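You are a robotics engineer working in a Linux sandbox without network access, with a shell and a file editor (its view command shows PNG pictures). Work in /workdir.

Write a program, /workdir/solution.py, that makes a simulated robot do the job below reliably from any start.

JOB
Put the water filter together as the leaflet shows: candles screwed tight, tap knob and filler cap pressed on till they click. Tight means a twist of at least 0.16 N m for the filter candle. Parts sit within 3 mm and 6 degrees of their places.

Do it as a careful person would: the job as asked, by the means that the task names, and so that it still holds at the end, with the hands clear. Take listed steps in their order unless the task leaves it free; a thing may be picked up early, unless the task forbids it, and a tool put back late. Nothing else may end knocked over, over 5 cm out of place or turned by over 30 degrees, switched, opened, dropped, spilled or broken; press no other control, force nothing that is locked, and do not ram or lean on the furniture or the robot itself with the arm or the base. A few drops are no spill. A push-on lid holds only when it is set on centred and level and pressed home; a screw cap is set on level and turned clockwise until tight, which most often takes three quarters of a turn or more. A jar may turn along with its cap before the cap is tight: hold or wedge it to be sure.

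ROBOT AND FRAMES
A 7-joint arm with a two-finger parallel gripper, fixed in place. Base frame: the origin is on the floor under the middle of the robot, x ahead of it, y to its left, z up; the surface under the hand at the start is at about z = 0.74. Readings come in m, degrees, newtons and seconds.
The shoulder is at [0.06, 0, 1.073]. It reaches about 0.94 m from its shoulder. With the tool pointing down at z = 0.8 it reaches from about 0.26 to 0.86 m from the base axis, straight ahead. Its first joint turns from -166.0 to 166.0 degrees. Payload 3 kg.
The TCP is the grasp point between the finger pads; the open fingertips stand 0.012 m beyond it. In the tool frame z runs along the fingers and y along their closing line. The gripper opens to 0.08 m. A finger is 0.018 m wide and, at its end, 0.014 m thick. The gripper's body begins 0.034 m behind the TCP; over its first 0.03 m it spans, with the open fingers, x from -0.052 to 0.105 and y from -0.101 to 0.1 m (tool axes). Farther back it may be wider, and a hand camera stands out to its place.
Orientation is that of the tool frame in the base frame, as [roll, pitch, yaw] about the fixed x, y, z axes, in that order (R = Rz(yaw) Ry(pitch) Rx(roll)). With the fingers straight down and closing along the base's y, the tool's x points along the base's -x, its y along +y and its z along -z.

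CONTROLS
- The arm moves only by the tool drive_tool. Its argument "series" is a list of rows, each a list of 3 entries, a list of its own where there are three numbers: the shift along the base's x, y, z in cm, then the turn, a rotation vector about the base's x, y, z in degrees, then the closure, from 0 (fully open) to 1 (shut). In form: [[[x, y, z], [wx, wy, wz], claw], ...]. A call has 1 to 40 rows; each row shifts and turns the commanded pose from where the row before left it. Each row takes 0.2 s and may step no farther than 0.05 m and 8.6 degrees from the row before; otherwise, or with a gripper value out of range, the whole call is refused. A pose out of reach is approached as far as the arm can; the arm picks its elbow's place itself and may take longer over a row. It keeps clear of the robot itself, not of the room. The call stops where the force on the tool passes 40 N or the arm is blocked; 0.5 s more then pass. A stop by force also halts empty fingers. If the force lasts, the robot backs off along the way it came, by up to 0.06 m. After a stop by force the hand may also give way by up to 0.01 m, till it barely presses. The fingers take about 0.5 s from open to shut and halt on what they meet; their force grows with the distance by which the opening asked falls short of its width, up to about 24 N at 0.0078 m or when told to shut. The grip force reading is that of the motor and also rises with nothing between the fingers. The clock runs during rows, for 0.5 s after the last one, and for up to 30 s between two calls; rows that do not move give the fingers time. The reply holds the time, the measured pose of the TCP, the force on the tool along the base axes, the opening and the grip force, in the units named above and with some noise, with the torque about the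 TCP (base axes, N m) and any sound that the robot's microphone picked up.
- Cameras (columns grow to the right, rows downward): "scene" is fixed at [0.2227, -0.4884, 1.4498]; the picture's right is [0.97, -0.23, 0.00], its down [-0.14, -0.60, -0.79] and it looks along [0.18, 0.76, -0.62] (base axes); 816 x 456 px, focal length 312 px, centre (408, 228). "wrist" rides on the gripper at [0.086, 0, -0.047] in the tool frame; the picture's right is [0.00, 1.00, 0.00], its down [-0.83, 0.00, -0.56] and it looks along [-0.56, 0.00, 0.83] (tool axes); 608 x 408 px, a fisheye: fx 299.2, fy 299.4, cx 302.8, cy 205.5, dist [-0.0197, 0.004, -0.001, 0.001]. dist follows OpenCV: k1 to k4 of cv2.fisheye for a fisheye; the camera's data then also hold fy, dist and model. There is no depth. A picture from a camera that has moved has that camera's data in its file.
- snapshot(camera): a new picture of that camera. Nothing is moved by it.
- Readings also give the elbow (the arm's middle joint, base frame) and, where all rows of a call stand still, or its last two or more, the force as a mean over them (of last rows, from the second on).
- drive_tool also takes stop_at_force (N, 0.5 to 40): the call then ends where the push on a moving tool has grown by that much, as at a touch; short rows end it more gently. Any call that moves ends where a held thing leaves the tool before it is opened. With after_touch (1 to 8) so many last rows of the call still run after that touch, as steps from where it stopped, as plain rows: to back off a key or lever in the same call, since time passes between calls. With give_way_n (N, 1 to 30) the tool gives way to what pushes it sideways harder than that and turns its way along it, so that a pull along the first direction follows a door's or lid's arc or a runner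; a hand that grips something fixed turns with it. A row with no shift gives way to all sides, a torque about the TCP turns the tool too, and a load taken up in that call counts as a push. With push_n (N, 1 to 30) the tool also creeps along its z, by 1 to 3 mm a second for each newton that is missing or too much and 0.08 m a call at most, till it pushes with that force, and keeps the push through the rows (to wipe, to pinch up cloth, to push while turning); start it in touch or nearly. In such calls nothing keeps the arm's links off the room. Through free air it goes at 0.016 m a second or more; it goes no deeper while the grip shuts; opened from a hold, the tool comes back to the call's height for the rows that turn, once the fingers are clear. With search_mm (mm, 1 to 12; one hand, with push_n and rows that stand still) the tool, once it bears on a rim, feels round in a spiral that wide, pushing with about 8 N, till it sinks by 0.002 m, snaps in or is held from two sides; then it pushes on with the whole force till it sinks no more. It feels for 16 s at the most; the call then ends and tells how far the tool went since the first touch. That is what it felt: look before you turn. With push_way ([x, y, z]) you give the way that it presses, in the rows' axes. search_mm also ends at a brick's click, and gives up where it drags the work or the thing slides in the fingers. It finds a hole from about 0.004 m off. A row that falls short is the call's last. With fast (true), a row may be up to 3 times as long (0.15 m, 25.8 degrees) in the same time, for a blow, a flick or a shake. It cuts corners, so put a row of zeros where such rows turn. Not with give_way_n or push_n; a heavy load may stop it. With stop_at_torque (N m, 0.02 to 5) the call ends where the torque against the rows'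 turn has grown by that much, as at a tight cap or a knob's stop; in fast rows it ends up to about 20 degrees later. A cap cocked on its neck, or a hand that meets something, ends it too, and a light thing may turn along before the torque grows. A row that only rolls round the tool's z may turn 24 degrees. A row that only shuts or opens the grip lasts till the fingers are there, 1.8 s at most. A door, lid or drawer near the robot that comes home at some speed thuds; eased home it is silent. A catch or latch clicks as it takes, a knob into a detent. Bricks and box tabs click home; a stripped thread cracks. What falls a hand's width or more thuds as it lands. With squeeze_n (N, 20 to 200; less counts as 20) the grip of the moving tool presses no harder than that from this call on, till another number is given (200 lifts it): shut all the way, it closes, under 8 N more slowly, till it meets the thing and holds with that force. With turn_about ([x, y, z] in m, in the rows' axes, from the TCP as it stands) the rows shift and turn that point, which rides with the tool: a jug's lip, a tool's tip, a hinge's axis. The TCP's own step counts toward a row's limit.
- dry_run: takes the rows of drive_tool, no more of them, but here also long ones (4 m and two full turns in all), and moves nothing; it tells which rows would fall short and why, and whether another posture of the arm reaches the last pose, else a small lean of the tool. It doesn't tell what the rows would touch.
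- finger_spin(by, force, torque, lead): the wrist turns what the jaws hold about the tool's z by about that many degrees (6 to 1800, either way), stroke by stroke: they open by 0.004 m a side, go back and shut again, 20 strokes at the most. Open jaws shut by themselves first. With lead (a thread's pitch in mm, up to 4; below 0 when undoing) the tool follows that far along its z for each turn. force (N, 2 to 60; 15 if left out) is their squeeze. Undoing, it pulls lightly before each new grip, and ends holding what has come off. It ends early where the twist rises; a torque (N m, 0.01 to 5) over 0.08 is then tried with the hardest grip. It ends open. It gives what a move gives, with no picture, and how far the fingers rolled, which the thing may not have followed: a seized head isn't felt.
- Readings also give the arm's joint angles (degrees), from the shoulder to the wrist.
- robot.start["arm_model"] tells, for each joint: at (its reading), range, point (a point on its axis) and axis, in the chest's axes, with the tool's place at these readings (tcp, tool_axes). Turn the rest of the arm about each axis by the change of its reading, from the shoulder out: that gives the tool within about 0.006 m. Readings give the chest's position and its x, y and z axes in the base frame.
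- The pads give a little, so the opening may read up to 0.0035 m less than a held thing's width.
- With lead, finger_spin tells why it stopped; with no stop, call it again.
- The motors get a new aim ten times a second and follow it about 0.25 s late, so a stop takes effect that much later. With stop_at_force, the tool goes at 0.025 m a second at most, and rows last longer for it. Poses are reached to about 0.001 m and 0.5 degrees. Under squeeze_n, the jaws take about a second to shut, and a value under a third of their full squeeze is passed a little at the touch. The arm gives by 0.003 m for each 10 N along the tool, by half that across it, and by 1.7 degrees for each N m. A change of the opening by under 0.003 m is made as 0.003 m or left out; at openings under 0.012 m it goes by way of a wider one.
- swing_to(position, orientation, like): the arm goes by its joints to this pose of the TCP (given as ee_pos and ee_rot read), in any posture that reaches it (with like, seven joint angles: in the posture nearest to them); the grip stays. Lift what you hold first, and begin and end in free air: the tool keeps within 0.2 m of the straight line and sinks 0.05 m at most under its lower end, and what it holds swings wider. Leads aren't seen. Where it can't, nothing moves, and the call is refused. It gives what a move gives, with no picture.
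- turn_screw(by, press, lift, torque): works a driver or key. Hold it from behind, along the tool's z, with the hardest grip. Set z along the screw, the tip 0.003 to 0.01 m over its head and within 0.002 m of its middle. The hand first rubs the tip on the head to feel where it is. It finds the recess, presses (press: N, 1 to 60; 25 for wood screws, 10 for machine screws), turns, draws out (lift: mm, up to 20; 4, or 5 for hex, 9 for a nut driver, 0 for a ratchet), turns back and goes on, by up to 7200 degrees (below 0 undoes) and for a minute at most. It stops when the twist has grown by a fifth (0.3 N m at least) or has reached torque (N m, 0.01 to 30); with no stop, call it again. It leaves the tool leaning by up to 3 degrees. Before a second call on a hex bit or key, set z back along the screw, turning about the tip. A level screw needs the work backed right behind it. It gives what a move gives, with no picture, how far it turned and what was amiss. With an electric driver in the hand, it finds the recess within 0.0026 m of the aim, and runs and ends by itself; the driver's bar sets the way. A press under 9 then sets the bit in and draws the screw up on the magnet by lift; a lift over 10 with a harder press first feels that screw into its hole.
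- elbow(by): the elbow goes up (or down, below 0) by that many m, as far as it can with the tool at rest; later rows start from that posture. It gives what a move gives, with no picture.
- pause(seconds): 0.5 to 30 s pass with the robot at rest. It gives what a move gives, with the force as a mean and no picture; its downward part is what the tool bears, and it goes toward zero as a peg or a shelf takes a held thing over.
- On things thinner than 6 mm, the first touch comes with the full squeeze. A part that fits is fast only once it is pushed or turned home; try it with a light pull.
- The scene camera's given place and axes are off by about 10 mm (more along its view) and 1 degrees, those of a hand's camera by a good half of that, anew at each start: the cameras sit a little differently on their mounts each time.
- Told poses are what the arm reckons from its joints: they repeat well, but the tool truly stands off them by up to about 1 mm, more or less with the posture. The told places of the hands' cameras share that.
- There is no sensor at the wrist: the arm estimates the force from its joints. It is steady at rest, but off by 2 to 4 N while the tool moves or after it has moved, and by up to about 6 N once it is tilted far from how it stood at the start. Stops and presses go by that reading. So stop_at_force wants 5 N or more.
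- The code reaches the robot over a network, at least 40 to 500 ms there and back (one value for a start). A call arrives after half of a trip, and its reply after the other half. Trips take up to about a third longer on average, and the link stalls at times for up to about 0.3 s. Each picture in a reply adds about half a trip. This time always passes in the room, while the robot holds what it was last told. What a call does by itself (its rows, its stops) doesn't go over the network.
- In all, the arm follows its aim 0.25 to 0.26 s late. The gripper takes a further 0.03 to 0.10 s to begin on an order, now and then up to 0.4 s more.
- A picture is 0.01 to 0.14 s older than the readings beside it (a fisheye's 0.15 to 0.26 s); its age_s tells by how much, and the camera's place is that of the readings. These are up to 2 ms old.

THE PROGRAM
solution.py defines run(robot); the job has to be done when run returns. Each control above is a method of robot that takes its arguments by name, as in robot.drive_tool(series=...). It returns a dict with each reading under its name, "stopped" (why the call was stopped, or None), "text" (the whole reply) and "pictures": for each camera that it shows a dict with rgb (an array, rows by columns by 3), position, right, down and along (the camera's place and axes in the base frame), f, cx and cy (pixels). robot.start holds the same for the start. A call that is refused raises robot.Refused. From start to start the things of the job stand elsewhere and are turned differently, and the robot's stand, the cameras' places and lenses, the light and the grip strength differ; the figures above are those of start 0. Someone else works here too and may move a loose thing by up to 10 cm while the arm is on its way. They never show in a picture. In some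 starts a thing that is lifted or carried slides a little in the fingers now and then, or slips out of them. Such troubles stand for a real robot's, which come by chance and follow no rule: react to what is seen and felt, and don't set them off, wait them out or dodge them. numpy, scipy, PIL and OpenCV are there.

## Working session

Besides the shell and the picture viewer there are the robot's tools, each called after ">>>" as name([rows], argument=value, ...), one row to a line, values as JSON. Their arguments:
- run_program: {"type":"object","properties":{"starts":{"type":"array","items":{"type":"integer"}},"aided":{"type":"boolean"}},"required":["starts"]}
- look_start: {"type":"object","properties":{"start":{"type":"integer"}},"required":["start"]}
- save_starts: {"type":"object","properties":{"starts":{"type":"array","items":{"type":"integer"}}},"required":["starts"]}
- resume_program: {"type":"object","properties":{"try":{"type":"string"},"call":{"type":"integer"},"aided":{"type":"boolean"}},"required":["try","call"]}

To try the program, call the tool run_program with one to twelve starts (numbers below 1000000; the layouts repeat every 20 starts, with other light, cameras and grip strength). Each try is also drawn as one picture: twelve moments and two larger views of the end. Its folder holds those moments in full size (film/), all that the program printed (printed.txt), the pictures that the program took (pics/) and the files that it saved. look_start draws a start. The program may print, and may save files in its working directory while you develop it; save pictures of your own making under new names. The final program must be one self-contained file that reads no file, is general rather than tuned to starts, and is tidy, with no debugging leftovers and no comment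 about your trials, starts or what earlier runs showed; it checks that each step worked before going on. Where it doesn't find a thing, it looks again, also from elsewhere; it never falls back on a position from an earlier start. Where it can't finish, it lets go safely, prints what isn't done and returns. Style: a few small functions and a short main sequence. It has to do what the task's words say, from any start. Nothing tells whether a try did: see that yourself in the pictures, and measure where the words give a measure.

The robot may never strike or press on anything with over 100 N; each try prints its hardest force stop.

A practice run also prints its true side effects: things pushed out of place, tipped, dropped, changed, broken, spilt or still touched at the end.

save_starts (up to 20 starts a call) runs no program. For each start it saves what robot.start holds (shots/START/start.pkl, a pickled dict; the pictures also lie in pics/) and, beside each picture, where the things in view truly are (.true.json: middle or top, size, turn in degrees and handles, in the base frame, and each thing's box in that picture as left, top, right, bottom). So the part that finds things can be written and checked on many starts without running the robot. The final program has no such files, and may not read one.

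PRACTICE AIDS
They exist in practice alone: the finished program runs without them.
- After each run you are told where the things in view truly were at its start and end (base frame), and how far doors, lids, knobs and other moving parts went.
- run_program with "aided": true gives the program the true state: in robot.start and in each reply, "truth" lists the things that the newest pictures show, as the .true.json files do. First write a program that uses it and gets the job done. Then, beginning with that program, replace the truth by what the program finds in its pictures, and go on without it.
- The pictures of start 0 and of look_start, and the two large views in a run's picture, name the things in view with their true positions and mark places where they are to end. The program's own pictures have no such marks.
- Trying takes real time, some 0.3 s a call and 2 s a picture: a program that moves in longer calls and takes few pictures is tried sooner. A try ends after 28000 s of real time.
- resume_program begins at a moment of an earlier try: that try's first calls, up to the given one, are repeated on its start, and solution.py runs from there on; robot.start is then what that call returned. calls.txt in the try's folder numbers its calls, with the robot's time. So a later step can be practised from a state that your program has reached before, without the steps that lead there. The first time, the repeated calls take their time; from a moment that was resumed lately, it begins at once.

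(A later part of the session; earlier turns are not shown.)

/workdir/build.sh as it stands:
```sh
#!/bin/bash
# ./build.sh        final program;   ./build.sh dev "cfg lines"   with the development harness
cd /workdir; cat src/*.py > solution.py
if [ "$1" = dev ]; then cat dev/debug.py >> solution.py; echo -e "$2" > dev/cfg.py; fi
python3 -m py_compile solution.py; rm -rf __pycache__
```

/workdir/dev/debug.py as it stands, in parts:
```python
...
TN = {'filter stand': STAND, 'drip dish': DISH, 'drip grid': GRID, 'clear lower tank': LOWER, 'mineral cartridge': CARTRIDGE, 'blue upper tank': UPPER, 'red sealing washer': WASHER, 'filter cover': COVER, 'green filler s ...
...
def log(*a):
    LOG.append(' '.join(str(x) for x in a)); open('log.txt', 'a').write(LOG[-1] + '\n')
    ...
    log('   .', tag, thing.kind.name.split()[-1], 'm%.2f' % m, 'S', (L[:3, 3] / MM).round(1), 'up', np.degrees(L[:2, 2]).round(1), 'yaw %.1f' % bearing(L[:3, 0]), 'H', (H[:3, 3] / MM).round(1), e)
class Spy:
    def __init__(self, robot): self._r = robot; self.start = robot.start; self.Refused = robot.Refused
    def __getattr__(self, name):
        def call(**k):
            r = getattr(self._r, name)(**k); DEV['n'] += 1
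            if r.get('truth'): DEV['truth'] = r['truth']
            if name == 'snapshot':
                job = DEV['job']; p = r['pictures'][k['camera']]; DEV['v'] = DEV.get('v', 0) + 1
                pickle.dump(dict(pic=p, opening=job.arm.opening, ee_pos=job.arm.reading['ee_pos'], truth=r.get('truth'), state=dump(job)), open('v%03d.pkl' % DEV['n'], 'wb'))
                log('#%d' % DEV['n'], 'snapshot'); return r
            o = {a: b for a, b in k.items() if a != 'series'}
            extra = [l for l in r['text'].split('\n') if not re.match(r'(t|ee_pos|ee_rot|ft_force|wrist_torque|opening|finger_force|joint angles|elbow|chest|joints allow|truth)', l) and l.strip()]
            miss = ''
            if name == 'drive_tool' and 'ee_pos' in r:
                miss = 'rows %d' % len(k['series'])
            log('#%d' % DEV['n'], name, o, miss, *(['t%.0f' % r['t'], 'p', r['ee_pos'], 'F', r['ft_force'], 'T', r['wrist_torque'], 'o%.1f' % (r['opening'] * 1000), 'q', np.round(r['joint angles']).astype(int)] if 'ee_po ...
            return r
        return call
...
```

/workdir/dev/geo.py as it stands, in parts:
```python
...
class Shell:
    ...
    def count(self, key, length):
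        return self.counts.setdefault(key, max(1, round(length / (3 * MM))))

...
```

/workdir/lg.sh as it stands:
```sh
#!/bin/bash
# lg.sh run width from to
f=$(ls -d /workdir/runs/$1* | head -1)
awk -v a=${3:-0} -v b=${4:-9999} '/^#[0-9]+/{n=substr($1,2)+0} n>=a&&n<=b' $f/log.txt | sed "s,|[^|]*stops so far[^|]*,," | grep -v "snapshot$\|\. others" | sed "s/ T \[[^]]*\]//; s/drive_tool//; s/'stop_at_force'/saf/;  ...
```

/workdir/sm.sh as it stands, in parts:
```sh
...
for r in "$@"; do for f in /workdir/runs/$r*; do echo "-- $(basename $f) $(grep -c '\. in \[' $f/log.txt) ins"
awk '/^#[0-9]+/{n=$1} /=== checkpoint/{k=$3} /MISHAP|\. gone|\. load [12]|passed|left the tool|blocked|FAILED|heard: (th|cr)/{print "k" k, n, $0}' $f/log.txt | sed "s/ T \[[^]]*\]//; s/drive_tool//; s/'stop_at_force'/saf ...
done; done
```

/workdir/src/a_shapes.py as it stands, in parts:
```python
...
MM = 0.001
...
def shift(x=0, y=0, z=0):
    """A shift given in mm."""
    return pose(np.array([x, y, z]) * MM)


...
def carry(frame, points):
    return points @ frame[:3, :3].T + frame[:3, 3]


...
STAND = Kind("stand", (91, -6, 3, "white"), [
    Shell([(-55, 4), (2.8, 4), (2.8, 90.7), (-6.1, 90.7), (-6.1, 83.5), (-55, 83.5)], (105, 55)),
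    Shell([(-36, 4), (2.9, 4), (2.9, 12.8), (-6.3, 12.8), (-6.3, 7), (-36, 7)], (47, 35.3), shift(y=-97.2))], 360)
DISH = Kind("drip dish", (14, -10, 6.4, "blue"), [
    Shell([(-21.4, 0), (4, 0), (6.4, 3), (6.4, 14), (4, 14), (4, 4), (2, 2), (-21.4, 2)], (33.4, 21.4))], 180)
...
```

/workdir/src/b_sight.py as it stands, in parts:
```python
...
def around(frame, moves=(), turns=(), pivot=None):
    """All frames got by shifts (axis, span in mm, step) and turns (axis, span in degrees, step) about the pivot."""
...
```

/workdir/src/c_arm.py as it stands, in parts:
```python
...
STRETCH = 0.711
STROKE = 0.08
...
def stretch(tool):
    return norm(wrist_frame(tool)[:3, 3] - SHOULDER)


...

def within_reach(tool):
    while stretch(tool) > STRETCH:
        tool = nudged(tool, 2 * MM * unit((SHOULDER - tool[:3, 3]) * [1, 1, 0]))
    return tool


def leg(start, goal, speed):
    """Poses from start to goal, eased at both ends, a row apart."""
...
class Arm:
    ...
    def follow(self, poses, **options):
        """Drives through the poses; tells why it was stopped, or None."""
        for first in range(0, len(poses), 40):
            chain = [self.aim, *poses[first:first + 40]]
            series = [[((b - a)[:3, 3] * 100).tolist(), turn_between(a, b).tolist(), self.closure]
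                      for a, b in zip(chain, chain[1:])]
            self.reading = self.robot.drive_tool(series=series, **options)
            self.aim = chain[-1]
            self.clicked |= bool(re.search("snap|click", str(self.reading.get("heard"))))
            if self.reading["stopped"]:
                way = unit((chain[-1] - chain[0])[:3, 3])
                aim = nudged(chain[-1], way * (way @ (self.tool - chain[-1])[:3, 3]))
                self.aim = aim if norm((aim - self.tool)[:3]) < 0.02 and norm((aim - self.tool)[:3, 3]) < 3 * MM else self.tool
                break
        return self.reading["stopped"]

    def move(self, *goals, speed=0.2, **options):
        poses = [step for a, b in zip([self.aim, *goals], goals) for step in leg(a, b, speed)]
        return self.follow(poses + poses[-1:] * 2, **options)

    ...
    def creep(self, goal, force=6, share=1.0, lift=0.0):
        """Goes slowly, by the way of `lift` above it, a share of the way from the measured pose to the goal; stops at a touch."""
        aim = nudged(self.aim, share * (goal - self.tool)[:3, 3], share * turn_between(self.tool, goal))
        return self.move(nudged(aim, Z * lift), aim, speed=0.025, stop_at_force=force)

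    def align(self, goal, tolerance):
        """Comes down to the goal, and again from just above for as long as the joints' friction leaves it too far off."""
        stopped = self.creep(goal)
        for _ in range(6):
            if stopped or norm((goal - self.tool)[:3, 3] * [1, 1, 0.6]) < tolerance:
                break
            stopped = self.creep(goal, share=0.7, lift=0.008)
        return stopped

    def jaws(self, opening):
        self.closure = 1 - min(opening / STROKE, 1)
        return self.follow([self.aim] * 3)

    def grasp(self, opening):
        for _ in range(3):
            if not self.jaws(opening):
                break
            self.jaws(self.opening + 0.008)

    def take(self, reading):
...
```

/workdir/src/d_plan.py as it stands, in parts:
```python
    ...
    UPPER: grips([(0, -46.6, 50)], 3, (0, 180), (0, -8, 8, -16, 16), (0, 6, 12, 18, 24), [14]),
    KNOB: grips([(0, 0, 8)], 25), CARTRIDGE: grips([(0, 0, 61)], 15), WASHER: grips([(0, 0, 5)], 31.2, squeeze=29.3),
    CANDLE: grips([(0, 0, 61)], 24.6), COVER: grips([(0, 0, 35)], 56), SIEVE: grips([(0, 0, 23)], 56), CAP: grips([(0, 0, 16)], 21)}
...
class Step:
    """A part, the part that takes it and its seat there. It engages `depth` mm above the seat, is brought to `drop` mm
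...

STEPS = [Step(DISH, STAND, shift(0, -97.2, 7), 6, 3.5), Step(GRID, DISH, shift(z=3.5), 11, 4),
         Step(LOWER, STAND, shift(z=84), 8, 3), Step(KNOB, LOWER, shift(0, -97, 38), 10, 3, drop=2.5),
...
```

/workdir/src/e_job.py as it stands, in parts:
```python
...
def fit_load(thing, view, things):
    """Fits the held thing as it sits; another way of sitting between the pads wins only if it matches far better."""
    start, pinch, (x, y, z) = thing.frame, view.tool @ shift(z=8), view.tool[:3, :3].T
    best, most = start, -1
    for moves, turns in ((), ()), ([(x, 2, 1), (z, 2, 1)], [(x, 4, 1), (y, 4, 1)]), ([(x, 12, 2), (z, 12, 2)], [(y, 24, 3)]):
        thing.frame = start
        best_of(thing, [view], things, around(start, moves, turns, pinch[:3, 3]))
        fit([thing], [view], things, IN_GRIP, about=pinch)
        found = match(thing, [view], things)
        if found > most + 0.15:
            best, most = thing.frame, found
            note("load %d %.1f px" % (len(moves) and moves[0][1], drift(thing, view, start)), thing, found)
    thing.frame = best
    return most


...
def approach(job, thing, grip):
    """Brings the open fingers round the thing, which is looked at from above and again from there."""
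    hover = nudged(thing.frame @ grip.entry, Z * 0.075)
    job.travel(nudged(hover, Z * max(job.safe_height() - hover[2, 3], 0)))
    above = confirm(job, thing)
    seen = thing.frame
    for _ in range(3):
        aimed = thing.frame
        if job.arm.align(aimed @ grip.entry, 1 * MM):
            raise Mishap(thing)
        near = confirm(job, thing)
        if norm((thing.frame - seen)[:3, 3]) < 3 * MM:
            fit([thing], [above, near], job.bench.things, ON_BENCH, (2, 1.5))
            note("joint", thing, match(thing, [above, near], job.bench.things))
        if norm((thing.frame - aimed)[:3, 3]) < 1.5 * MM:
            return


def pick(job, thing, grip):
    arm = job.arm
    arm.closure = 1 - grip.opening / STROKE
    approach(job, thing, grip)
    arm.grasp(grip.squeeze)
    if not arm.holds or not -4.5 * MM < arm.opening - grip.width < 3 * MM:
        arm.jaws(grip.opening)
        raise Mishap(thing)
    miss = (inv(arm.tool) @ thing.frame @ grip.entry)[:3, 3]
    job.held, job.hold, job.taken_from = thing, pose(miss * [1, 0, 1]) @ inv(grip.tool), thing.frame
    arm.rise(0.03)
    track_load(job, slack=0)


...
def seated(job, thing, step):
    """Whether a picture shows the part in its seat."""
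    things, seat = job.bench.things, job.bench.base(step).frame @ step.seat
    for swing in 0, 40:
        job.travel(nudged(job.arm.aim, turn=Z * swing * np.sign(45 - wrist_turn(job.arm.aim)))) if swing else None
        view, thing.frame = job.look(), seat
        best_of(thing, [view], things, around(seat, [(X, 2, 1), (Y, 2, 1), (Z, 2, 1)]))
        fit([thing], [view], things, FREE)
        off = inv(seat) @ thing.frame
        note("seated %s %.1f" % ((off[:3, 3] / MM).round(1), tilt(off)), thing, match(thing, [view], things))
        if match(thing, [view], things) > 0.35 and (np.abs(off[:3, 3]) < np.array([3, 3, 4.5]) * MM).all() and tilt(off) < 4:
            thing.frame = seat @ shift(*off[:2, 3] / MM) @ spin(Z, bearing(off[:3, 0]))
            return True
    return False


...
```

```bash
cd /workdir && ./lg.sh 022_start26 170 20 62 | head -60
```

```text
#20 {} t62 p [0.352, 0.425, 0.8674] F [-0.1, -0.9, 0.3] o14.3 
#21 elbow {'by': 0.2} t63 p [0.352, 0.425, 0.8674] F [0.6, -1.1, 0.3] o14.3 OOR: row 1
#22 {} t64 p [0.3519, 0.425, 0.8674] F [0.6, -1.2, 0.4] o14.3 
 . confirm rival 0.85 dish m0.85 S [-51. -215.2 0.] up [0. -0.] yaw 12.5 H [14.6 37.9 128.6] err [-0.2 -0.2 -1.5] tilt 0
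#24 {saf: 6} t71 p [0.3545, 0.4246, 0.7571] F [0.6, -0.4, 3.5] o14.3 
#25 {saf: 6} t74 p [0.3536, 0.4257, 0.757] F [-0.5, -0.7, 1.5] o14.3 | 10: FORCE
 . MISHAP dish m0.00 S [-51. -215.2 0.] up [0. -0.] yaw 12.5 H [-6.8 38.8 20.3] err [-32.2 25.8 -1.5] tilt 0
#26 {} t76 p [0.3535, 0.4257, 0.8321] F [0.2, -0.9, -0.5] o14.3 
#27 {} t81 p [0.3071, 0.4559, 0.9312] F [1.3, -1.6, 1.0] o79.8 
#28 elbow {'by': 0.2} t82 p [0.3075, 0.4554, 0.9313] F [1.2, -1.1, 0.6] o79.8 OOR: row 1
#29 {} t84 p [0.3075, 0.4555, 0.9312] F [1.1, -1.1, 0.6] o79.8 
#31 {} t89 p [0.3271, 0.4357, 0.931] F [0.0, -0.8, -0.4] o79.8 
#32 elbow {'by': 0.2} t90 p [0.3271, 0.4357, 0.931] F [0.0, -0.9, -0.4] o79.8 OOR: row 1
#33 {} t91 p [0.3271, 0.4357, 0.931] F [0.0, -0.8, -0.4] o79.8 
#35 {} t96 p [0.3468, 0.4556, 0.9311] F [0.6, -1.7, 1.1] o79.8 
#36 elbow {'by': 0.2} t97 p [0.3468, 0.4556, 0.9311] F [0.6, -1.6, 1.1] o79.8 OOR: row 1
#37 {} t98 p [0.3467, 0.4556, 0.9311] F [0.6, -1.6, 1.1] o79.8 
 . found drip dish dish m0.68 S [-12.8 -211.9 -0.] up [-0. -0.] yaw 12.6 H [9.6 24.9 192.6] err [-2.8 1. -1.5] tilt 0
#39 {} t107 p [0.3181, 0.4419, 0.8666] F [0.9, -0.3, -0.3] o14.6 
#40 elbow {'by': 0.2} t108 p [0.318, 0.442, 0.8666] F [0.9, -0.3, -0.4] o14.6 OOR: row 1
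#41 {} t110 p [0.318, 0.4419, 0.8666] F [0.8, -0.3, -0.3] o14.6 
 . confirm rival 0.82 dish m0.82 S [-10.5 -211.4 -0.] up [-0. -0.] yaw 12.5 H [16.2 -39.9 127.7] err [-0.9 -0.2 -1.5] tilt 0
#43 {saf: 6} t116 p [0.3201, 0.4397, 0.757] F [0.2, -0.5, 1.2] o14.6 | 26: FORCE
 . MISHAP dish m0.00 S [-10.5 -211.4 -0.] up [-0. -0.] yaw 12.5 H [-8. -37.4 20.6] err [0.1 -0.2 -1.5] tilt 0
#44 {} t119 p [0.3204, 0.4398, 0.8319] F [-0.3, 0.5, -1.9] o14.6 
#45 {} t124 p [0.3401, 0.4296, 0.93] F [-1.1, -1.4, 0.5] o79.8 
#46 elbow {'by': 0.2} t125 p [0.3401, 0.4296, 0.93] F [-1.1, -1.3, 0.5] o79.8 OOR: row 1
#47 {} t126 p [0.3401, 0.4296, 0.93] F [-1.1, -1.4, 0.5] o79.8 
#49 {} t131 p [0.3583, 0.4091, 0.9302] F [-0.1, 0.2, -0.4] o79.8 
#50 elbow {'by': 0.2} t132 p [0.3583, 0.409, 0.9303] F [-0.1, 0.2, -0.4] o79.8 OOR: row 1
#51 {} t133 p [0.3583, 0.4091, 0.9303] F [-0.1, 0.3, -0.4] o79.8 
#53 {} t138 p [0.3808, 0.4269, 0.9301] F [0.1, -1.4, -0.6] o79.8 
#54 elbow {'by': 0.2} t139 p [0.3808, 0.4269, 0.9302] F [0.2, -1.4, -0.6] o79.8 OOR: row 1
#55 {} t140 p [0.3808, 0.4269, 0.9301] F [0.2, -1.3, -0.6] o79.8 
 . found drip dish dish m0.83 S [-10.5 -211.4 0.] up [-0. -0.] yaw 12.6 H [-22.5 -0.6 191.6] err [0.1 -0.2 -1.5] tilt 0
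#57 {} t149 p [0.3217, 0.4403, 0.8654] F [1.8, -1.2, 0.8] o14.0 
#58 elbow {'by': 0.2} t150 p [0.3217, 0.4403, 0.8653] F [1.7, -1.2, 0.8] o14.0 OOR: row 1
#59 {} t152 p [0.3217, 0.4403, 0.8653] F [1.6, -1.2, 0.7] o14.0 
 . confirm rival 0.88 dish m0.88 S [-10.6 -211.3 0.] up [-0. 0.] yaw 12.6 H [15.4 -36.3 126.3] err [0.1 -0.1 -1.5] tilt 0
#61 {saf: 6} t159 p [0.3194, 0.4406, 0.7579] F [-0.4, -0.6, 0.3] o14.0 
 . confirm rival 0.44 dish m0.67 S [-11. -211.1 0.] up [-0. 0.] yaw 12.1 H [-7.7 -38. 21.5] err [-0. 0.4 -1.5] tilt 0
 . joint dish m0.77 S [-10.6 -211.2 0.] up [-0. 0.] yaw 12.6 H [-7.5 -38.4 21.5] err [0.2 -0. -1.5] tilt 0
```

```bash
cd /workdir/dev && cat vv.py | head -40; python3 vv.py 022_start25 47e 49e 53e 49 && echo ok
```

```text
# vv.py run n1 n2 ... : shows the dev snapshots, with the believed edges if suffixed by 'e'; 'z' zooms on the fingers
from lib import *
KINDS={k.name:k for k in [STAND,*PARTS]}
def load(run,n):
    D=pickle.load(open(glob.glob('/workdir/runs/%s*/v%03d.pkl'%(run,n))[0],'rb')); s=D['state']
    cam=Camera.__new__(Camera); cam.told=s['told']; cam.mount=s['mount']; v=View(cam,D['pic'],dict(opening=D['opening'],ee_pos=D.get('ee_pos',(camera_frame(D['pic'])@inv(cam.told))[:3,3])))
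    th=[Thing(KINDS[n],d['frame'] if isinstance(d,dict) else d) for n,d in s.get('built',[])+s.get('loose',[])]
    D['held']=None
    if s.get('held') is not None: D['held']=th[len(s['built'])+s['held']]; D['held'].frame=v.tool@s['d']['hold']
    return v,th,D
if __name__=='__main__':
    ims=[]
    for a in sys.argv[2:]:
        v,th,D=load(sys.argv[1],int(a.rstrip('ez'))); k=2.0 if 'z' in a else 1.15
        im=draw(v,th if 'e' in a else [],k=k)
        if 'z' in a: im=im[:469,150:849]
        ims.append(im)
    mosaic(ims,2,'/workdir/pics/m.png')
ok
```

View /workdir/pics/m.png

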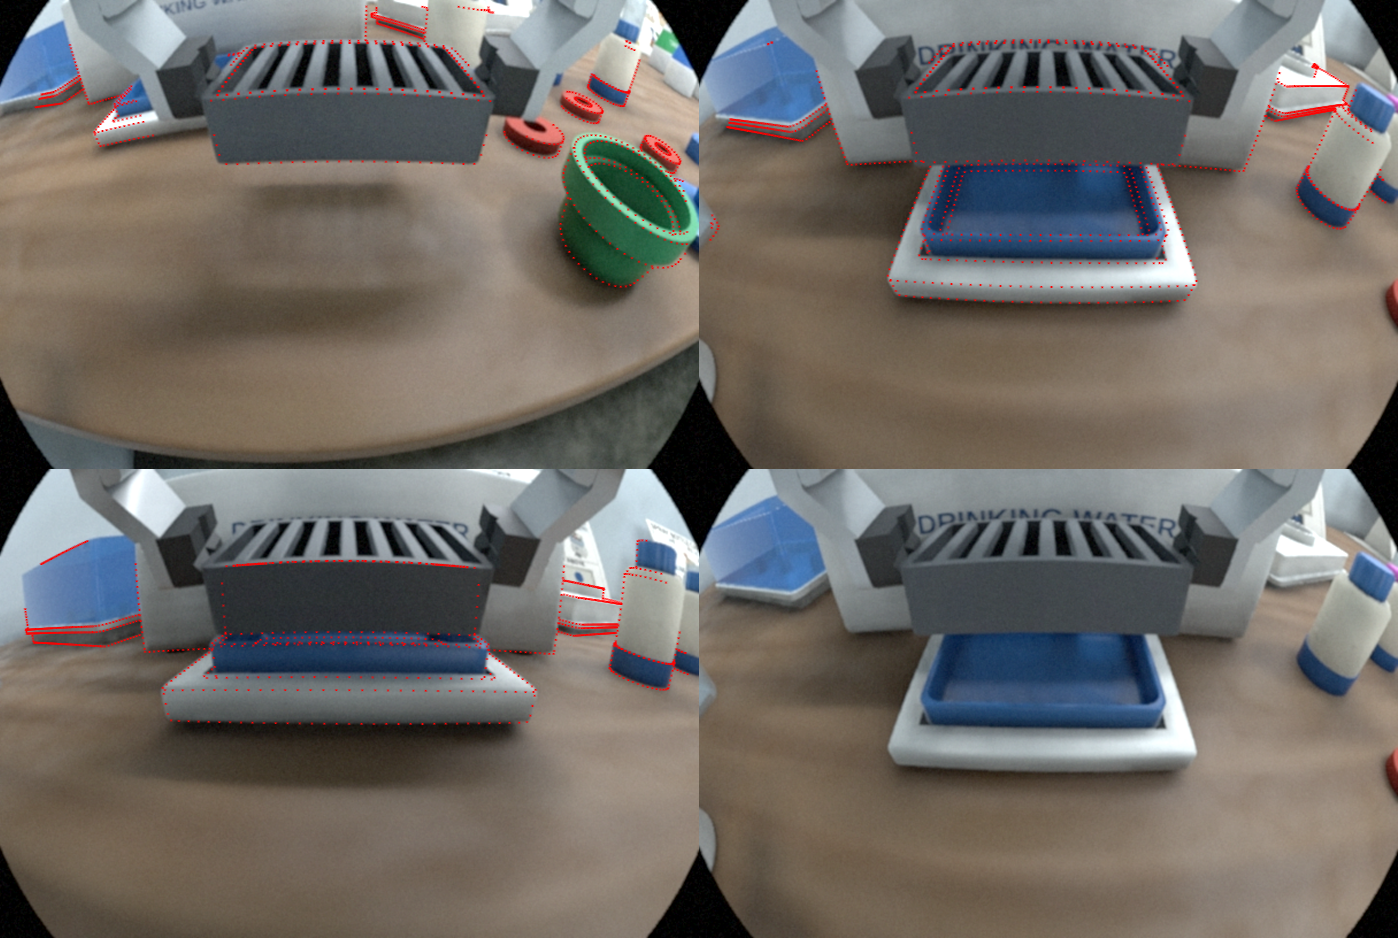

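```bash
cd /workdir && for r in runs/02[12]_*; do echo "-- $r"; awk '/^#[0-9]+/{n=$1} /\. load /{print n, $0}' $r/log.txt | sed "s/  */ /g; s/\[ /[/g; s/ \]/]/g; s/ S \[[^]]*\]//; s/ yaw [-0-9.]*//" | awk '{ if ($4!=0 || $5>4) print }' | cut -c1-140 | head -8; done
```

```text
-- runs/021_start21
#30 . load 1.2 px dish m0.75 up [-0.7 0.8] H [-6.2 38.4 21.7] err [-0.3 -0.7 -1.2] tilt 0
#32 . load 1.5 px dish m0.74 up [-0.4 1.3] H [-6.3 38.7 22.1] err [-0.7 0.7 -1.3] tilt 1
#34 . load 1.2 px dish m0.66 up [-0.8 0.5] H [-6. 38.2 21.7] err [-1.1 -0.7 -0.2] tilt 1
#47 . load 1.5 px grid m0.85 up [-0. 0.1] H [-10.4 0.2 26.9] err [-1.1 -0.1 -0.8] tilt 0
#49 . load 1.4 px grid m0.80 up [-0.2 0.1] H [-10.4 0.3 27.] err [-1.1 0.4 -0.3] tilt 0
#54 . load 1.5 px grid m0.79 up [-0.2 -0.4] H [-10.4 0.3 27.] err [-0.8 0.5 -0.4] tilt 1
#66 . load 1.2 px tank m0.70 up [-0.2 0.1] H [0.3 -46. 84.8] err [-0.3 0.2 -1.4] tilt 0
#68 . load 1.5 px tank m0.67 up [-0.4 0.1] H [0.7 -46. 84.6] err [-1.2 0.4 -0.5] tilt 0
-- runs/021_start22
#27 . load 1.2 px dish m0.71 up [-0.5 0.4] H [-6.9 38.8 22.2] err [-0.7 -0.2 -0.6] tilt 0
#29 . load 1.8 px dish m0.65 up [-1.3 0.5] H [-6. 38. 21.6] err [-1. -0.2 0.5] tilt 0
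#31 . load 2.6 px dish m0.71 up [-1.5 0.2] H [-5.3 37.1 21.1] err [-1.3 -2.1 0.7] tilt 1
#33 . load 0.9 px dish m0.68 up [-0.9 0.3] H [-4.9 36.7 20.7] err [-0.9 -2.3 1.1] tilt 1
#36 . load 1.5 px dish m0.64 up [-0.4 0.4] H [-5.8 37.9 21.7] err [-1. -0.9 0.1] tilt 1
#43 . load 1.3 px dish m0.72 up [0.1 -0.5] H [-6.2 37.9 21.8] err [-0.9 -0.9 0.6] tilt 1
#46 . load 1.5 px dish m0.62 up [-0.1 -0.1] H [-5.8 37.9 21.6] err [-0.6 -0.8 0.] tilt 1
#48 . load 0.6 px dish m0.73 up [0.2 -0.3] H [-5.7 37.2 21.3] err [0.1 -2. 0.5] tilt 1
-- runs/021_start23
#29 . load 1.3 px dish m0.57 up [0.2 0.8] H [-7.5 39.1 22.7] err [0. 0.4 -1.5] tilt 0
#31 . load 2.5 px dish m0.60 up [-0.5 0.9] H [-6.5 38.5 22.6] err [-0.2 -0.2 -1.6] tilt 0
#33 . load 1.8 px dish m0.68 up [-1.6 0.1] H [-6.4 38. 21.8] err [-0.5 -1.5 -0.4] tilt 1
#48 . load 1.6 px grid m0.87 up [0.1 0.2] H [-9.2 0.6 27.8] err [-0.3 0.6 -0.] tilt 0
#50 . load 1.7 px grid m0.77 up [0. 0.5] H [-9. 0.6 27.8] err [-1.1 -0.2 -0.5] tilt 0
#54 . load 1.6 px grid m0.79 up [0. 0.5] H [-9. 0.6 27.8] err [-0.8 -0.6 -0.4] tilt 0
#67 . load 1.2 px tank m0.63 up [0.2 0.4] H [-0.6 -45.9 84.] err [-0. -0.3 -0.7] tilt 0
#69 . load 1.5 px tank m0.61 up [0.1 0.2] H [-0.7 -45.7 84.1] err [-0.4 -0.7 -0.4] tilt 0
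-- runs/021_start24
#28 . load 2.9 px dish m0.62 up [1.3 -1.] H [-8.4 -38.3 23.6] err [-0.3 0.9 2.] tilt 2
#30 . load 2.9 px dish m0.51 up [0.8 0.7] H [-8.9 -37.5 24.7] err [-0.6 1.2 0.7] tilt 3
#35 . load 4.6 px dish m0.72 up [2.9 0.4] H [-6.9 -35.6 23.6] err [-3. 0.6 2.4] tilt 3
#38 . load 2.0 px dish m0.75 up [1.1 0.1] H [-6.4 -35.6 23.2] err [-3.6 1. 2.3] tilt 1
#41 . load 1.9 px dish m0.65 up [-0.1 0.7] H [-7.6 -36.5 24.5] err [-2.2 1.2 1.8] tilt 1
#43 . load 1.5 px dish m0.73 up [0.8 0.] H [-6.2 -35.1 23.] err [-4.4 1.2 2.5] tilt 1
#46 . load 1.3 px dish m0.63 up [0.6 0.] H [-7.4 -36.1 23.9] err [-3. 1.5 1.6] tilt 1
#53 . load 1.4 px dish m0.73 up [0.9 -0.2] H [-6.4 -35.4 23.1] err [-4.1 1.3 2.] tilt 0
-- runs/022_start21
-- runs/022_start22
-- runs/022_start24
-- runs/022_start25
#49 . load 2 4.7 px grid m0.62 up [0.2 4.7] H [-8.8 0.4 28.6] err [-0.3 0.1 -0.8] tilt 5
#49 . load 12 26.1 px grid m0.91 up [-0.8 22.7] H [-9.7 -0. 39.6] err [3.9 3.8 -12.2] tilt 5
-- runs/022_start26
-- runs/022_start27
#169 . load 2 6.2 px cartridge m0.65 up [-0.5 0.7] H [-0.9 -0.1 69.7] err [1. 0.6 -0.2] tilt 0
#203 . load 0 4.2 px washer m0.85 up [-0.5 0.7] H [-0.8 0. 16.4] err [0.6 0.3 -0.3] tilt 1
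```

```bash
cd /workdir && grep -n "checkpoint 1[23]" runs/022_start21/log.txt; n=$(grep "checkpoint 12" runs/022_start21/log.txt | awk '{print $5}'); awk -v a=$n '/^#[0-9]+/{n=substr($1,2)+0} n>=a&&n<=a+42' runs/022_start21/log.txt | grep -v "snapshot$\|\. others" | sed "s/ T \[[^]]*\]//; s/drive_tool//; s/ F \[[^]]*\]//; s/'stop_at_force'/saf/; s/  */ /g; s/\[ /[/g; s/|[^|]*stops so far[^|]*//" | cut -c1-150
```

```text
456:=== checkpoint 12 call 279 cpu 40
511:=== checkpoint 13 call 318 cpu 45
#279 {} rows 1 t828 p [0.5583, 0.5302, 1.0483] o41.8 q [27 38 30 71 -19 76 -87] 
=== checkpoint 12 call 279 cpu 40
#280 {} rows 26 t834 p [0.791, 0.4329, 0.8606] o76.0 q [19 66 18 54 -2 42 -37] 
 . confirm rival 0.90 cover m0.90 S [290.7 102.6 0. ] up [-0. -0.] yaw -12.1 H [43.2 0.3 113.3] err [-0.7 0.9 -0.4] tilt 0
#282 {saf: 6} rows 21 t840 p [0.7911, 0.4348, 0.7872] o76.0 q [21 76 18 46 -3 40 -39] 
#283 {saf: 6} rows 10 t842 p [0.791, 0.4346, 0.7872] o76.0 q [20 76 18 47 -3 40 -39] 
#284 {saf: 6} rows 10 t845 p [0.7915, 0.4347, 0.7872] o76.0 q [20 76 18 46 -3 40 -39] |stopped in row 10: FORCE
 . MISHAP cover m0.00 S [290.7 102.6 0. ] up [-0. -0.] yaw -12.1 H [15.3 0.2 45.4] err [-0.7 0.9 -0.4] tilt 0
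#285 {} rows 8 t847 p [0.791, 0.4344, 0.8621] o76.0 q [19 66 18 54 -2 42 -38] 
#286 {} rows 25 t853 p [0.734, 0.4229, 0.9295] o79.8 q [34 60 -4 46 4 74 60] 
#288 {} rows 19 t857 p [0.7483, 0.3997, 0.9297] o79.8 q [27 61 8 45 -7 75 -28] 
#290 {} rows 19 t862 p [0.7507, 0.3944, 0.9296] o79.8 q [21 62 19 44 -18 76 -116] 
 . found cover cover m0.92 S [291.1 102.6 -0. ] up [-0. -0.] yaw -12.1 H [15.7 -59.8 190. ] err [-0.5 0.6 -0.4] tilt 0
#292 {} rows 24 t866 p [0.7538, 0.3979, 0.9289] o76.0 q [24 72 18 25 -14 86 -108] out of reach, approached as far as the arm can: row 4 (row 4: the ar
 . confirm rival 0.92 cover m0.92 S [290.6 102.5 -0. ] up [-0. -0.] yaw -12.0 H [13.9 -57.4 188.7] err [-0.9 1. -0.4] tilt 0
#294 {saf: 6} rows 36 t868 p [0.7536, 0.3987, 0.9233] o76.0 q [25 71 15 28 -11 84 -105] out of reach, approached as far as the arm can: row 3 (row 3: 
#295 {saf: 6} rows 28 t874 p [0.7787, 0.424, 0.8264] o76.0 q [24 70 8 48 8 51 -63] 
#296 {saf: 6} rows 13 t877 p [0.7872, 0.4314, 0.7981] o76.0 q [25 73 7 48 11 43 -51] 
#297 {saf: 6} rows 7 t879 p [0.7902, 0.4338, 0.789] o76.0 q [26 75 6 46 12 42 -46] 
#298 {saf: 6} rows 10 t882 p [0.7905, 0.4343, 0.7871] o76.0 q [26 75 7 46 12 40 -45] 
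#299 {saf: 6} rows 10 t884 p [0.7912, 0.4344, 0.7873] o76.0 q [26 75 7 46 12 40 -44] 
#300 {saf: 6} rows 10 t887 p [0.7914, 0.4345, 0.7873] o76.0 q [26 75 7 46 12 40 -44] 
 . confirm rival 0.65 cover m0.64 S [291.2 103.9 0. ] up [-0. -0.] yaw -12.1 H [14.1 -0.5 46. ] err [-0.4 0.5 -0.4] tilt 0
 . joint cover m0.50 S [290.9 103.7 0. ] up [-0. -0.] yaw -12.0 H [14.2 -0.2 46. ] err [-0.8 0.6 -0.4] tilt 0
#302 {} rows 3 t889 p [0.7909, 0.4345, 0.7874] o55.5 q [26 74 7 47 12 39 -44] 
#303 {} rows 13 t892 p [0.6458, 0.3446, 0.8138] o55.5 q [15 40 16 110 19 12 -55] 
 . load 0 0.6 px cover m0.68 S [251.1 -62.7 26.6] up [0.1 0.2] yaw -12.0 H [14. 0.1 46. ] err [-0.5 0. -0.8] tilt 0
#305 {} rows 40 t898 p [0.6056, 0.3731, 1.3426] o55.5 q [22 39 17 22 9 114 -55] out of reach, approached as far as the arm can: row 23 (row 23: the ar
#306 {} rows 13 t899 p [0.594, 0.3801, 1.3408] o55.5 q [22 37 20 26 7 113 -63] out of reach, approached as far as the arm can: row 2 (row 2: the arm i
 . load 0 0.6 px cover m0.59 S [189.2 -81.7 553.4] up [-3.5 5.9] yaw 28.7 H [14.4 0.2 45.8] err [-0.2 -0.1 -0.2] tilt 7
 . base tank m0.72 S [-1.6 -0. 172. ] up [-0. -0.] yaw 0.1 H [-58.8 10.8 473.6] err [-1. -0. -0.5] tilt 0
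#308 {saf: 6} rows 40 t908 p [0.5506, 0.4789, 1.1833] o55.5 q [22 15 21 88 12 64 -50] stops so far: 1, the hardest at 40 N
#309 {saf: 6} rows 39 t916 p [0.5118, 0.5671, 1.0407] o55.5 q [33 24 19 100 5 36 -29] 
#310 {saf: 6} rows 10 t919 p [0.5124, 0.5671, 1.0387] o55.5 q [33 24 19 100 4 36 -28] 
#311 {saf: 6} rows 10 t922 p [0.5121, 0.5671, 1.0383] o55.5 q [33 24 19 100 5 36 -29] 
#312 {saf: 6} rows 10 t924 p [0.5122, 0.5672, 1.0376] o55.5 q [33 24 19 100 4 35 -29] 
 . load 0 0.3 px cover m0.71 S [-1.9 -0. 250.5] up [0.1 0.1] yaw -0.2 H [14. 0.1 45.9] err [-1.2 0.2 0.1] tilt 0
#314 {saf: 5} rows 8 t926 p [0.5125, 0.5672, 1.0282] o55.5 q [33 25 19 100 4 35 -29] stops so far: 1, the hardest at 40 N|stopped in row 6: FORCE
 . in [0.1 0.2 0.5] cover m0.00 S [-1.7 0.1 241. ] up [-0. 0.1] yaw 0.1 H [13.9 0.1 46. ] err [-0.9 0.1 -0.4] tilt 0
#315 {} rows 3 t928 p [0.5125, 0.5672, 1.0282] o61.2 q [33 25 19 100 4 35 -29] 
#316 {} rows 7 t930 p [0.5124, 0.5674, 1.0786] o61.2 q [33 22 20 97 4 41 -28] 
 . seated [0. 0.3 0.5] 0.1 cover m0.89 S [-1.6 0.3 241. ] up [-0.1 0.1] yaw -0.3 H [34.5 -0.1 92. ] err [-0.8 0.2 -0.4] tilt 0
#318 {} rows 1 t931 p [0.5125, 0.5673, 1.0786] o61.2 q [33 22 20 97 4 41 -28] 
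=== checkpoint 13 call 318 cpu 45
#319 {} rows 22 t936 p [0.4836, 0.292, 0.8497] o76.4 q [19 17 15 134 -9 30 -74] 
 . confirm rival 0.90 sieve m0.90 S [175.1 -220.6 0. ] up [0. -0.] yaw -0.1 H [-0.3 0.1 110.2] err [-1. 0.1 0.1] tilt 0
#321 {saf: 6} rows 21 t941 p [0.483, 0.292, 0.7748] o76.4 q [22 28 11 132 -15 20 -70] 
```

```bash
cd /workdir && grep -E "^#(292|294|305) " runs/022_start21/log.txt | sed 's/.* q \[[^]]*\]//' | cut -c1-620; echo; grep -h "out of reach" runs/02[12]_*/log.txt | grep -v elbow | wc -l; grep -E "^#(292) " -A1 runs/022_start21/calls.txt | head -3; sed -n 292,293p runs/022_start21/calls.txt | cut -c1-300
```

```text
 out of reach, approached as far as the arm can: row 4 (row 4: the arm is stretched; short by 0.004 m and 3.0 degrees)|stops so far: 1, the hardest at 40 N
 out of reach, approached as far as the arm can: row 3 (row 3: the arm is stretched; short by 0.006 m and 2.0 degrees)|stops so far: 1, the hardest at 40 N
 out of reach, approached as far as the arm can: row 23 (row 23: the arm is stretched; short by 0.006 m and 4.0 degrees)|stops so far: 1, the hardest at 40 N

4
292 865.8 s drive_tool
293 865.9 s snapshot
```

```bash
cd /workdir && ./lg.sh 022_start21 260 28 38; cd dev; python3 vv.py 022_start21 33e 37e
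```

```text
#28 {} t77 p [0.4643, 0.469, 0.8001] F [-1.3, 1.2, -1.5] o1.9 
 . load 0 0.5 px dish m0.77 S [-1.7 -97. 41.5] up [-0.6 0.1] yaw -0.1 H [-7.1 38.5 21.1] err [-0.7 0.5 0.] tilt 1
 . base stand m0.75 S [-0.4 0.4 0.] up [-0. 0.] yaw -0.1 H [-92.8 37.1 83.4] err [-0.4 1. 1.9] tilt 0
#30 {saf: 6} t80 p [0.4647, 0.4682, 0.7732] F [-0.8, 0.9, -1.0] o1.9 
#31 {saf: 6} t83 p [0.4658, 0.468, 0.7732] F [1.5, 2.8, -1.8] o1.9 
#32 {saf: 6} t85 p [0.465, 0.4681, 0.7731] F [0.1, 2.2, -1.3] o1.9 
 . load 0 0.8 px dish m0.67 S [-0.5 -96.9 14.4] up [-0.8 -0.5] yaw -0.2 H [-7.4 38.4 21.3] err [-0.8 -0.3 -0.] tilt 1
#34 {saf: 5} t87 p [0.4644, 0.4678, 0.7673] F [0.0, 3.1, -2.5] o1.9 stops so far: 1, the hardest at 40 N| 4: the force on the tool passed its limit at 40 N (the readings are from after the stop); the commanded pose is now the measured one
 . in [-0.8 -0.3 2.] dish m0.00 S [-0.9 -97.6 8.8] up [-0.2 -0.] yaw -0.1 H [-7.3 38.6 21.1] err [-0.5 0.4 -0.7] tilt 1
#35 {} t88 p [0.4645, 0.4679, 0.7671] F [0.1, 3.0, -2.5] o14.8 
#36 {} t90 p [0.465, 0.4684, 0.8171] F [-0.8, 2.0, -3.0] o14.8 
 . seated [0.4 -2.9 1.4] 0.3 dish m0.66 S [-0.1 -99.7 8.4] up [0.2 0.2] yaw 0.7 H [6.8 37.9 69.3] err [-1.4 -2.6 0.9] tilt 0
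#38 {} t91 p [0.4649, 0.4685, 0.817] F [-0.8, 2.1, -2.9] o14.8 
=== checkpoint 1 call 38 cpu 21
```

View /workdir/pics/m.png

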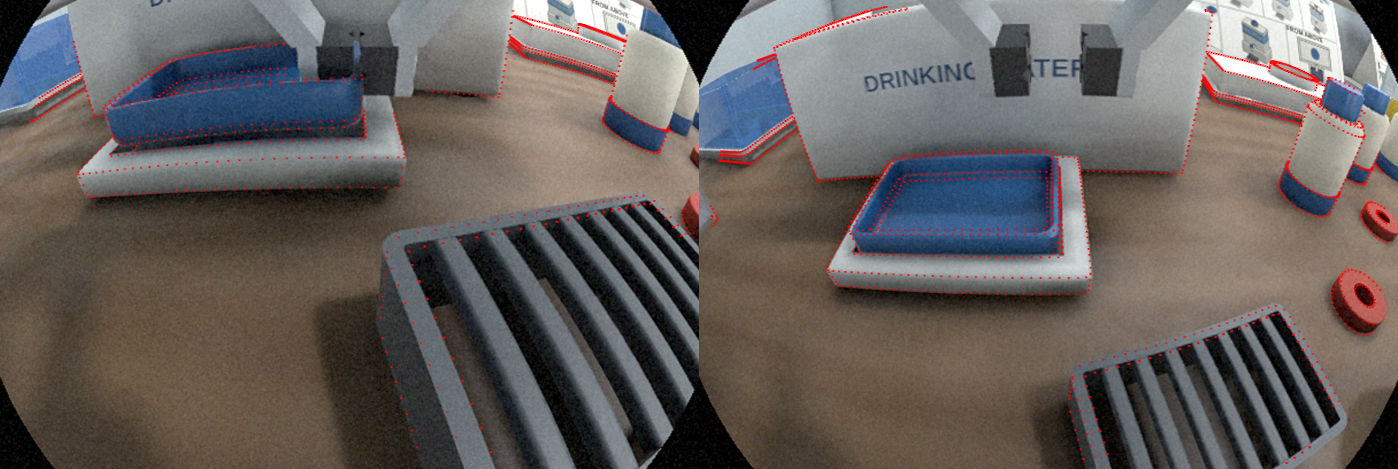

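```bash
cd /workdir && python3 - <<'EOF'
import re
def sub(path, a, b, n=1):
    s = open(path).read(); assert s.count(a) >= 1, (path, a); open(path, 'w').write(s.replace(a, b) if n == 0 else s.replace(a, b, n))
c = 'src/c_arm.py'
sub(c, '''def within_reach(tool):
    while stretch(tool) > STRETCH:''', '''def within_reach(tool, limit=STRETCH):
    while stretch(tool) > limit:''')
sub(c, '''            if self.reading["stopped"]:
                way''', '''            if "out of reach" in self.reading["text"]:
                self.aim = self.tool
                return "out of reach"
            if self.reading["stopped"]:
                way''')
sub(c, '''        poses = [step for a, b in zip([self.aim, *goals], goals) for step in leg(a, b, speed)]''',
 '''        poses = [within_reach(step, STRETCH + 5 * MM) for a, b in zip([self.aim, *goals], goals) for step in leg(a, b, speed)]''')
sub(c, '''        """Comes down to the goal, and again from just above for as long as the joints' friction leaves it too far off."""''',
'''        """Comes down to the goal, and again from just above while the joints' friction leaves it off; tells if it got near."""''')
sub(c, '''            stopped = self.creep(goal, share=0.7, lift=0.008)
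        return stopped
''', '''            stopped = self.creep(goal, share=0.7, lift=0.008)
        return norm((goal - self.tool)[:3, 3]) < 2.5 * MM
''')
sub(c, '''        self.closure = 1 - min(opening / STROKE, 1)
        return self.follow([self.aim] * 3)

    def grasp(self, opening):
        for _ in range(3):
            if not self.jaws(opening):
                break
            self.jaws(self.opening + 0.008)
''', '''        self.closure = 1 - min(opening / STROKE, 1)
        for _ in range(3):
            if not self.follow([self.aim] * 3):
                break
''')
e = 'src/e_job.py'
sub(e, "if job.arm.align(aimed @ grip.entry, 1 * MM):", "if not job.arm.align(aimed @ grip.entry, 1 * MM):")
sub(e, "arm.grasp(grip.squeeze)", "arm.jaws(grip.squeeze)")
sub(e, "([(x, 12, 2), (z, 12, 2)], [(y, 24, 3)])", "([(x, 6, 1.5), (z, 6, 1.5)], [(y, 10, 2)])")
sub(e, "around(seat, [(X, 2, 1), (Y, 2, 1), (Z, 2, 1)])", "around(seat, [(X, 4, 1), (Y, 4, 1), (Z, 2, 1)])")
sub(e, "np.array([3, 3, 4.5])", "np.array([5, 5, 4.5])")
d = 'src/d_plan.py'
sub(d, "squeeze=29.3", "squeeze=28.5")
sub(d, "Step(DISH, STAND, shift(0, -97.2, 7), 6, 3.5)", "Step(DISH, STAND, shift(0, -97.2, 7), 6, 1.2, drop=3.5)")
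g = 'dev/debug.py'
sub(g, "                log('#%d' % DEV['n'], 'snapshot'); return r", """                log('#%d' % DEV['n'], 'snapshot'); watch(job, r); return r""")
sub(g, "class Spy:", '''def watch(job, r):
    if not r.get('truth') or not job.held: DEV['inhand'] = None; return
    tool = job.arm.tool; mid = carry(tool @ job.hold, job.held.kind.box.mean(0))
    c = [t for t in r['truth'] if TN.get(t['name']) is job.held.kind]
    if not c: return log('   . TRUE held thing not in truth')
    t = min(c, key=lambda t: norm(t['centre'] - mid)); now = carry(inv(tool), np.array(t['centre'])) / MM
    if DEV.get('inhand') is not None and norm(now - DEV['inhand']) > 2: log('   . TRUE SLIDE', t['name'], (now - DEV['inhand']).round(1), 'tilt', t['tilt'], 'at', np.round(t['centre'], 3))
    DEV['inhand'] = now
class Spy:''')
EOF
sed -i 's/MISHAP|/MISHAP|TRUE|out of reach.*stretched|/' sm.sh; cat sm.sh | head -5; ./build.sh dev ""
```

```text
#!/bin/bash
# sm.sh run... : the unusual events of tries
for r in "$@"; do for f in /workdir/runs/$r*; do echo "-- $(basename $f) $(grep -c '\. in \[' $f/log.txt) ins"
awk '/^#[0-9]+/{n=$1} /=== checkpoint/{k=$3} /MISHAP|TRUE|out of reach.*stretched|\. gone|\. load [12]|passed|left the tool|blocked|FAILED|heard: (th|cr)/{print "k" k, n, $0}' $f/log.txt | sed "s/ T \[[^]]*\]//; s/drive_tool//; s/'stop_at_force'/saf/; s/ q \[[^]]*\]//; s/ rows [0-9]*//; s/  */ /g; s/\[ /[/g; s/ \]/]/g; s/ up \[[^]]*\]//; s/ yaw [-0-9.]*//" | cut -c1-${W:-130} | head -${N:-12}
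done; done
```

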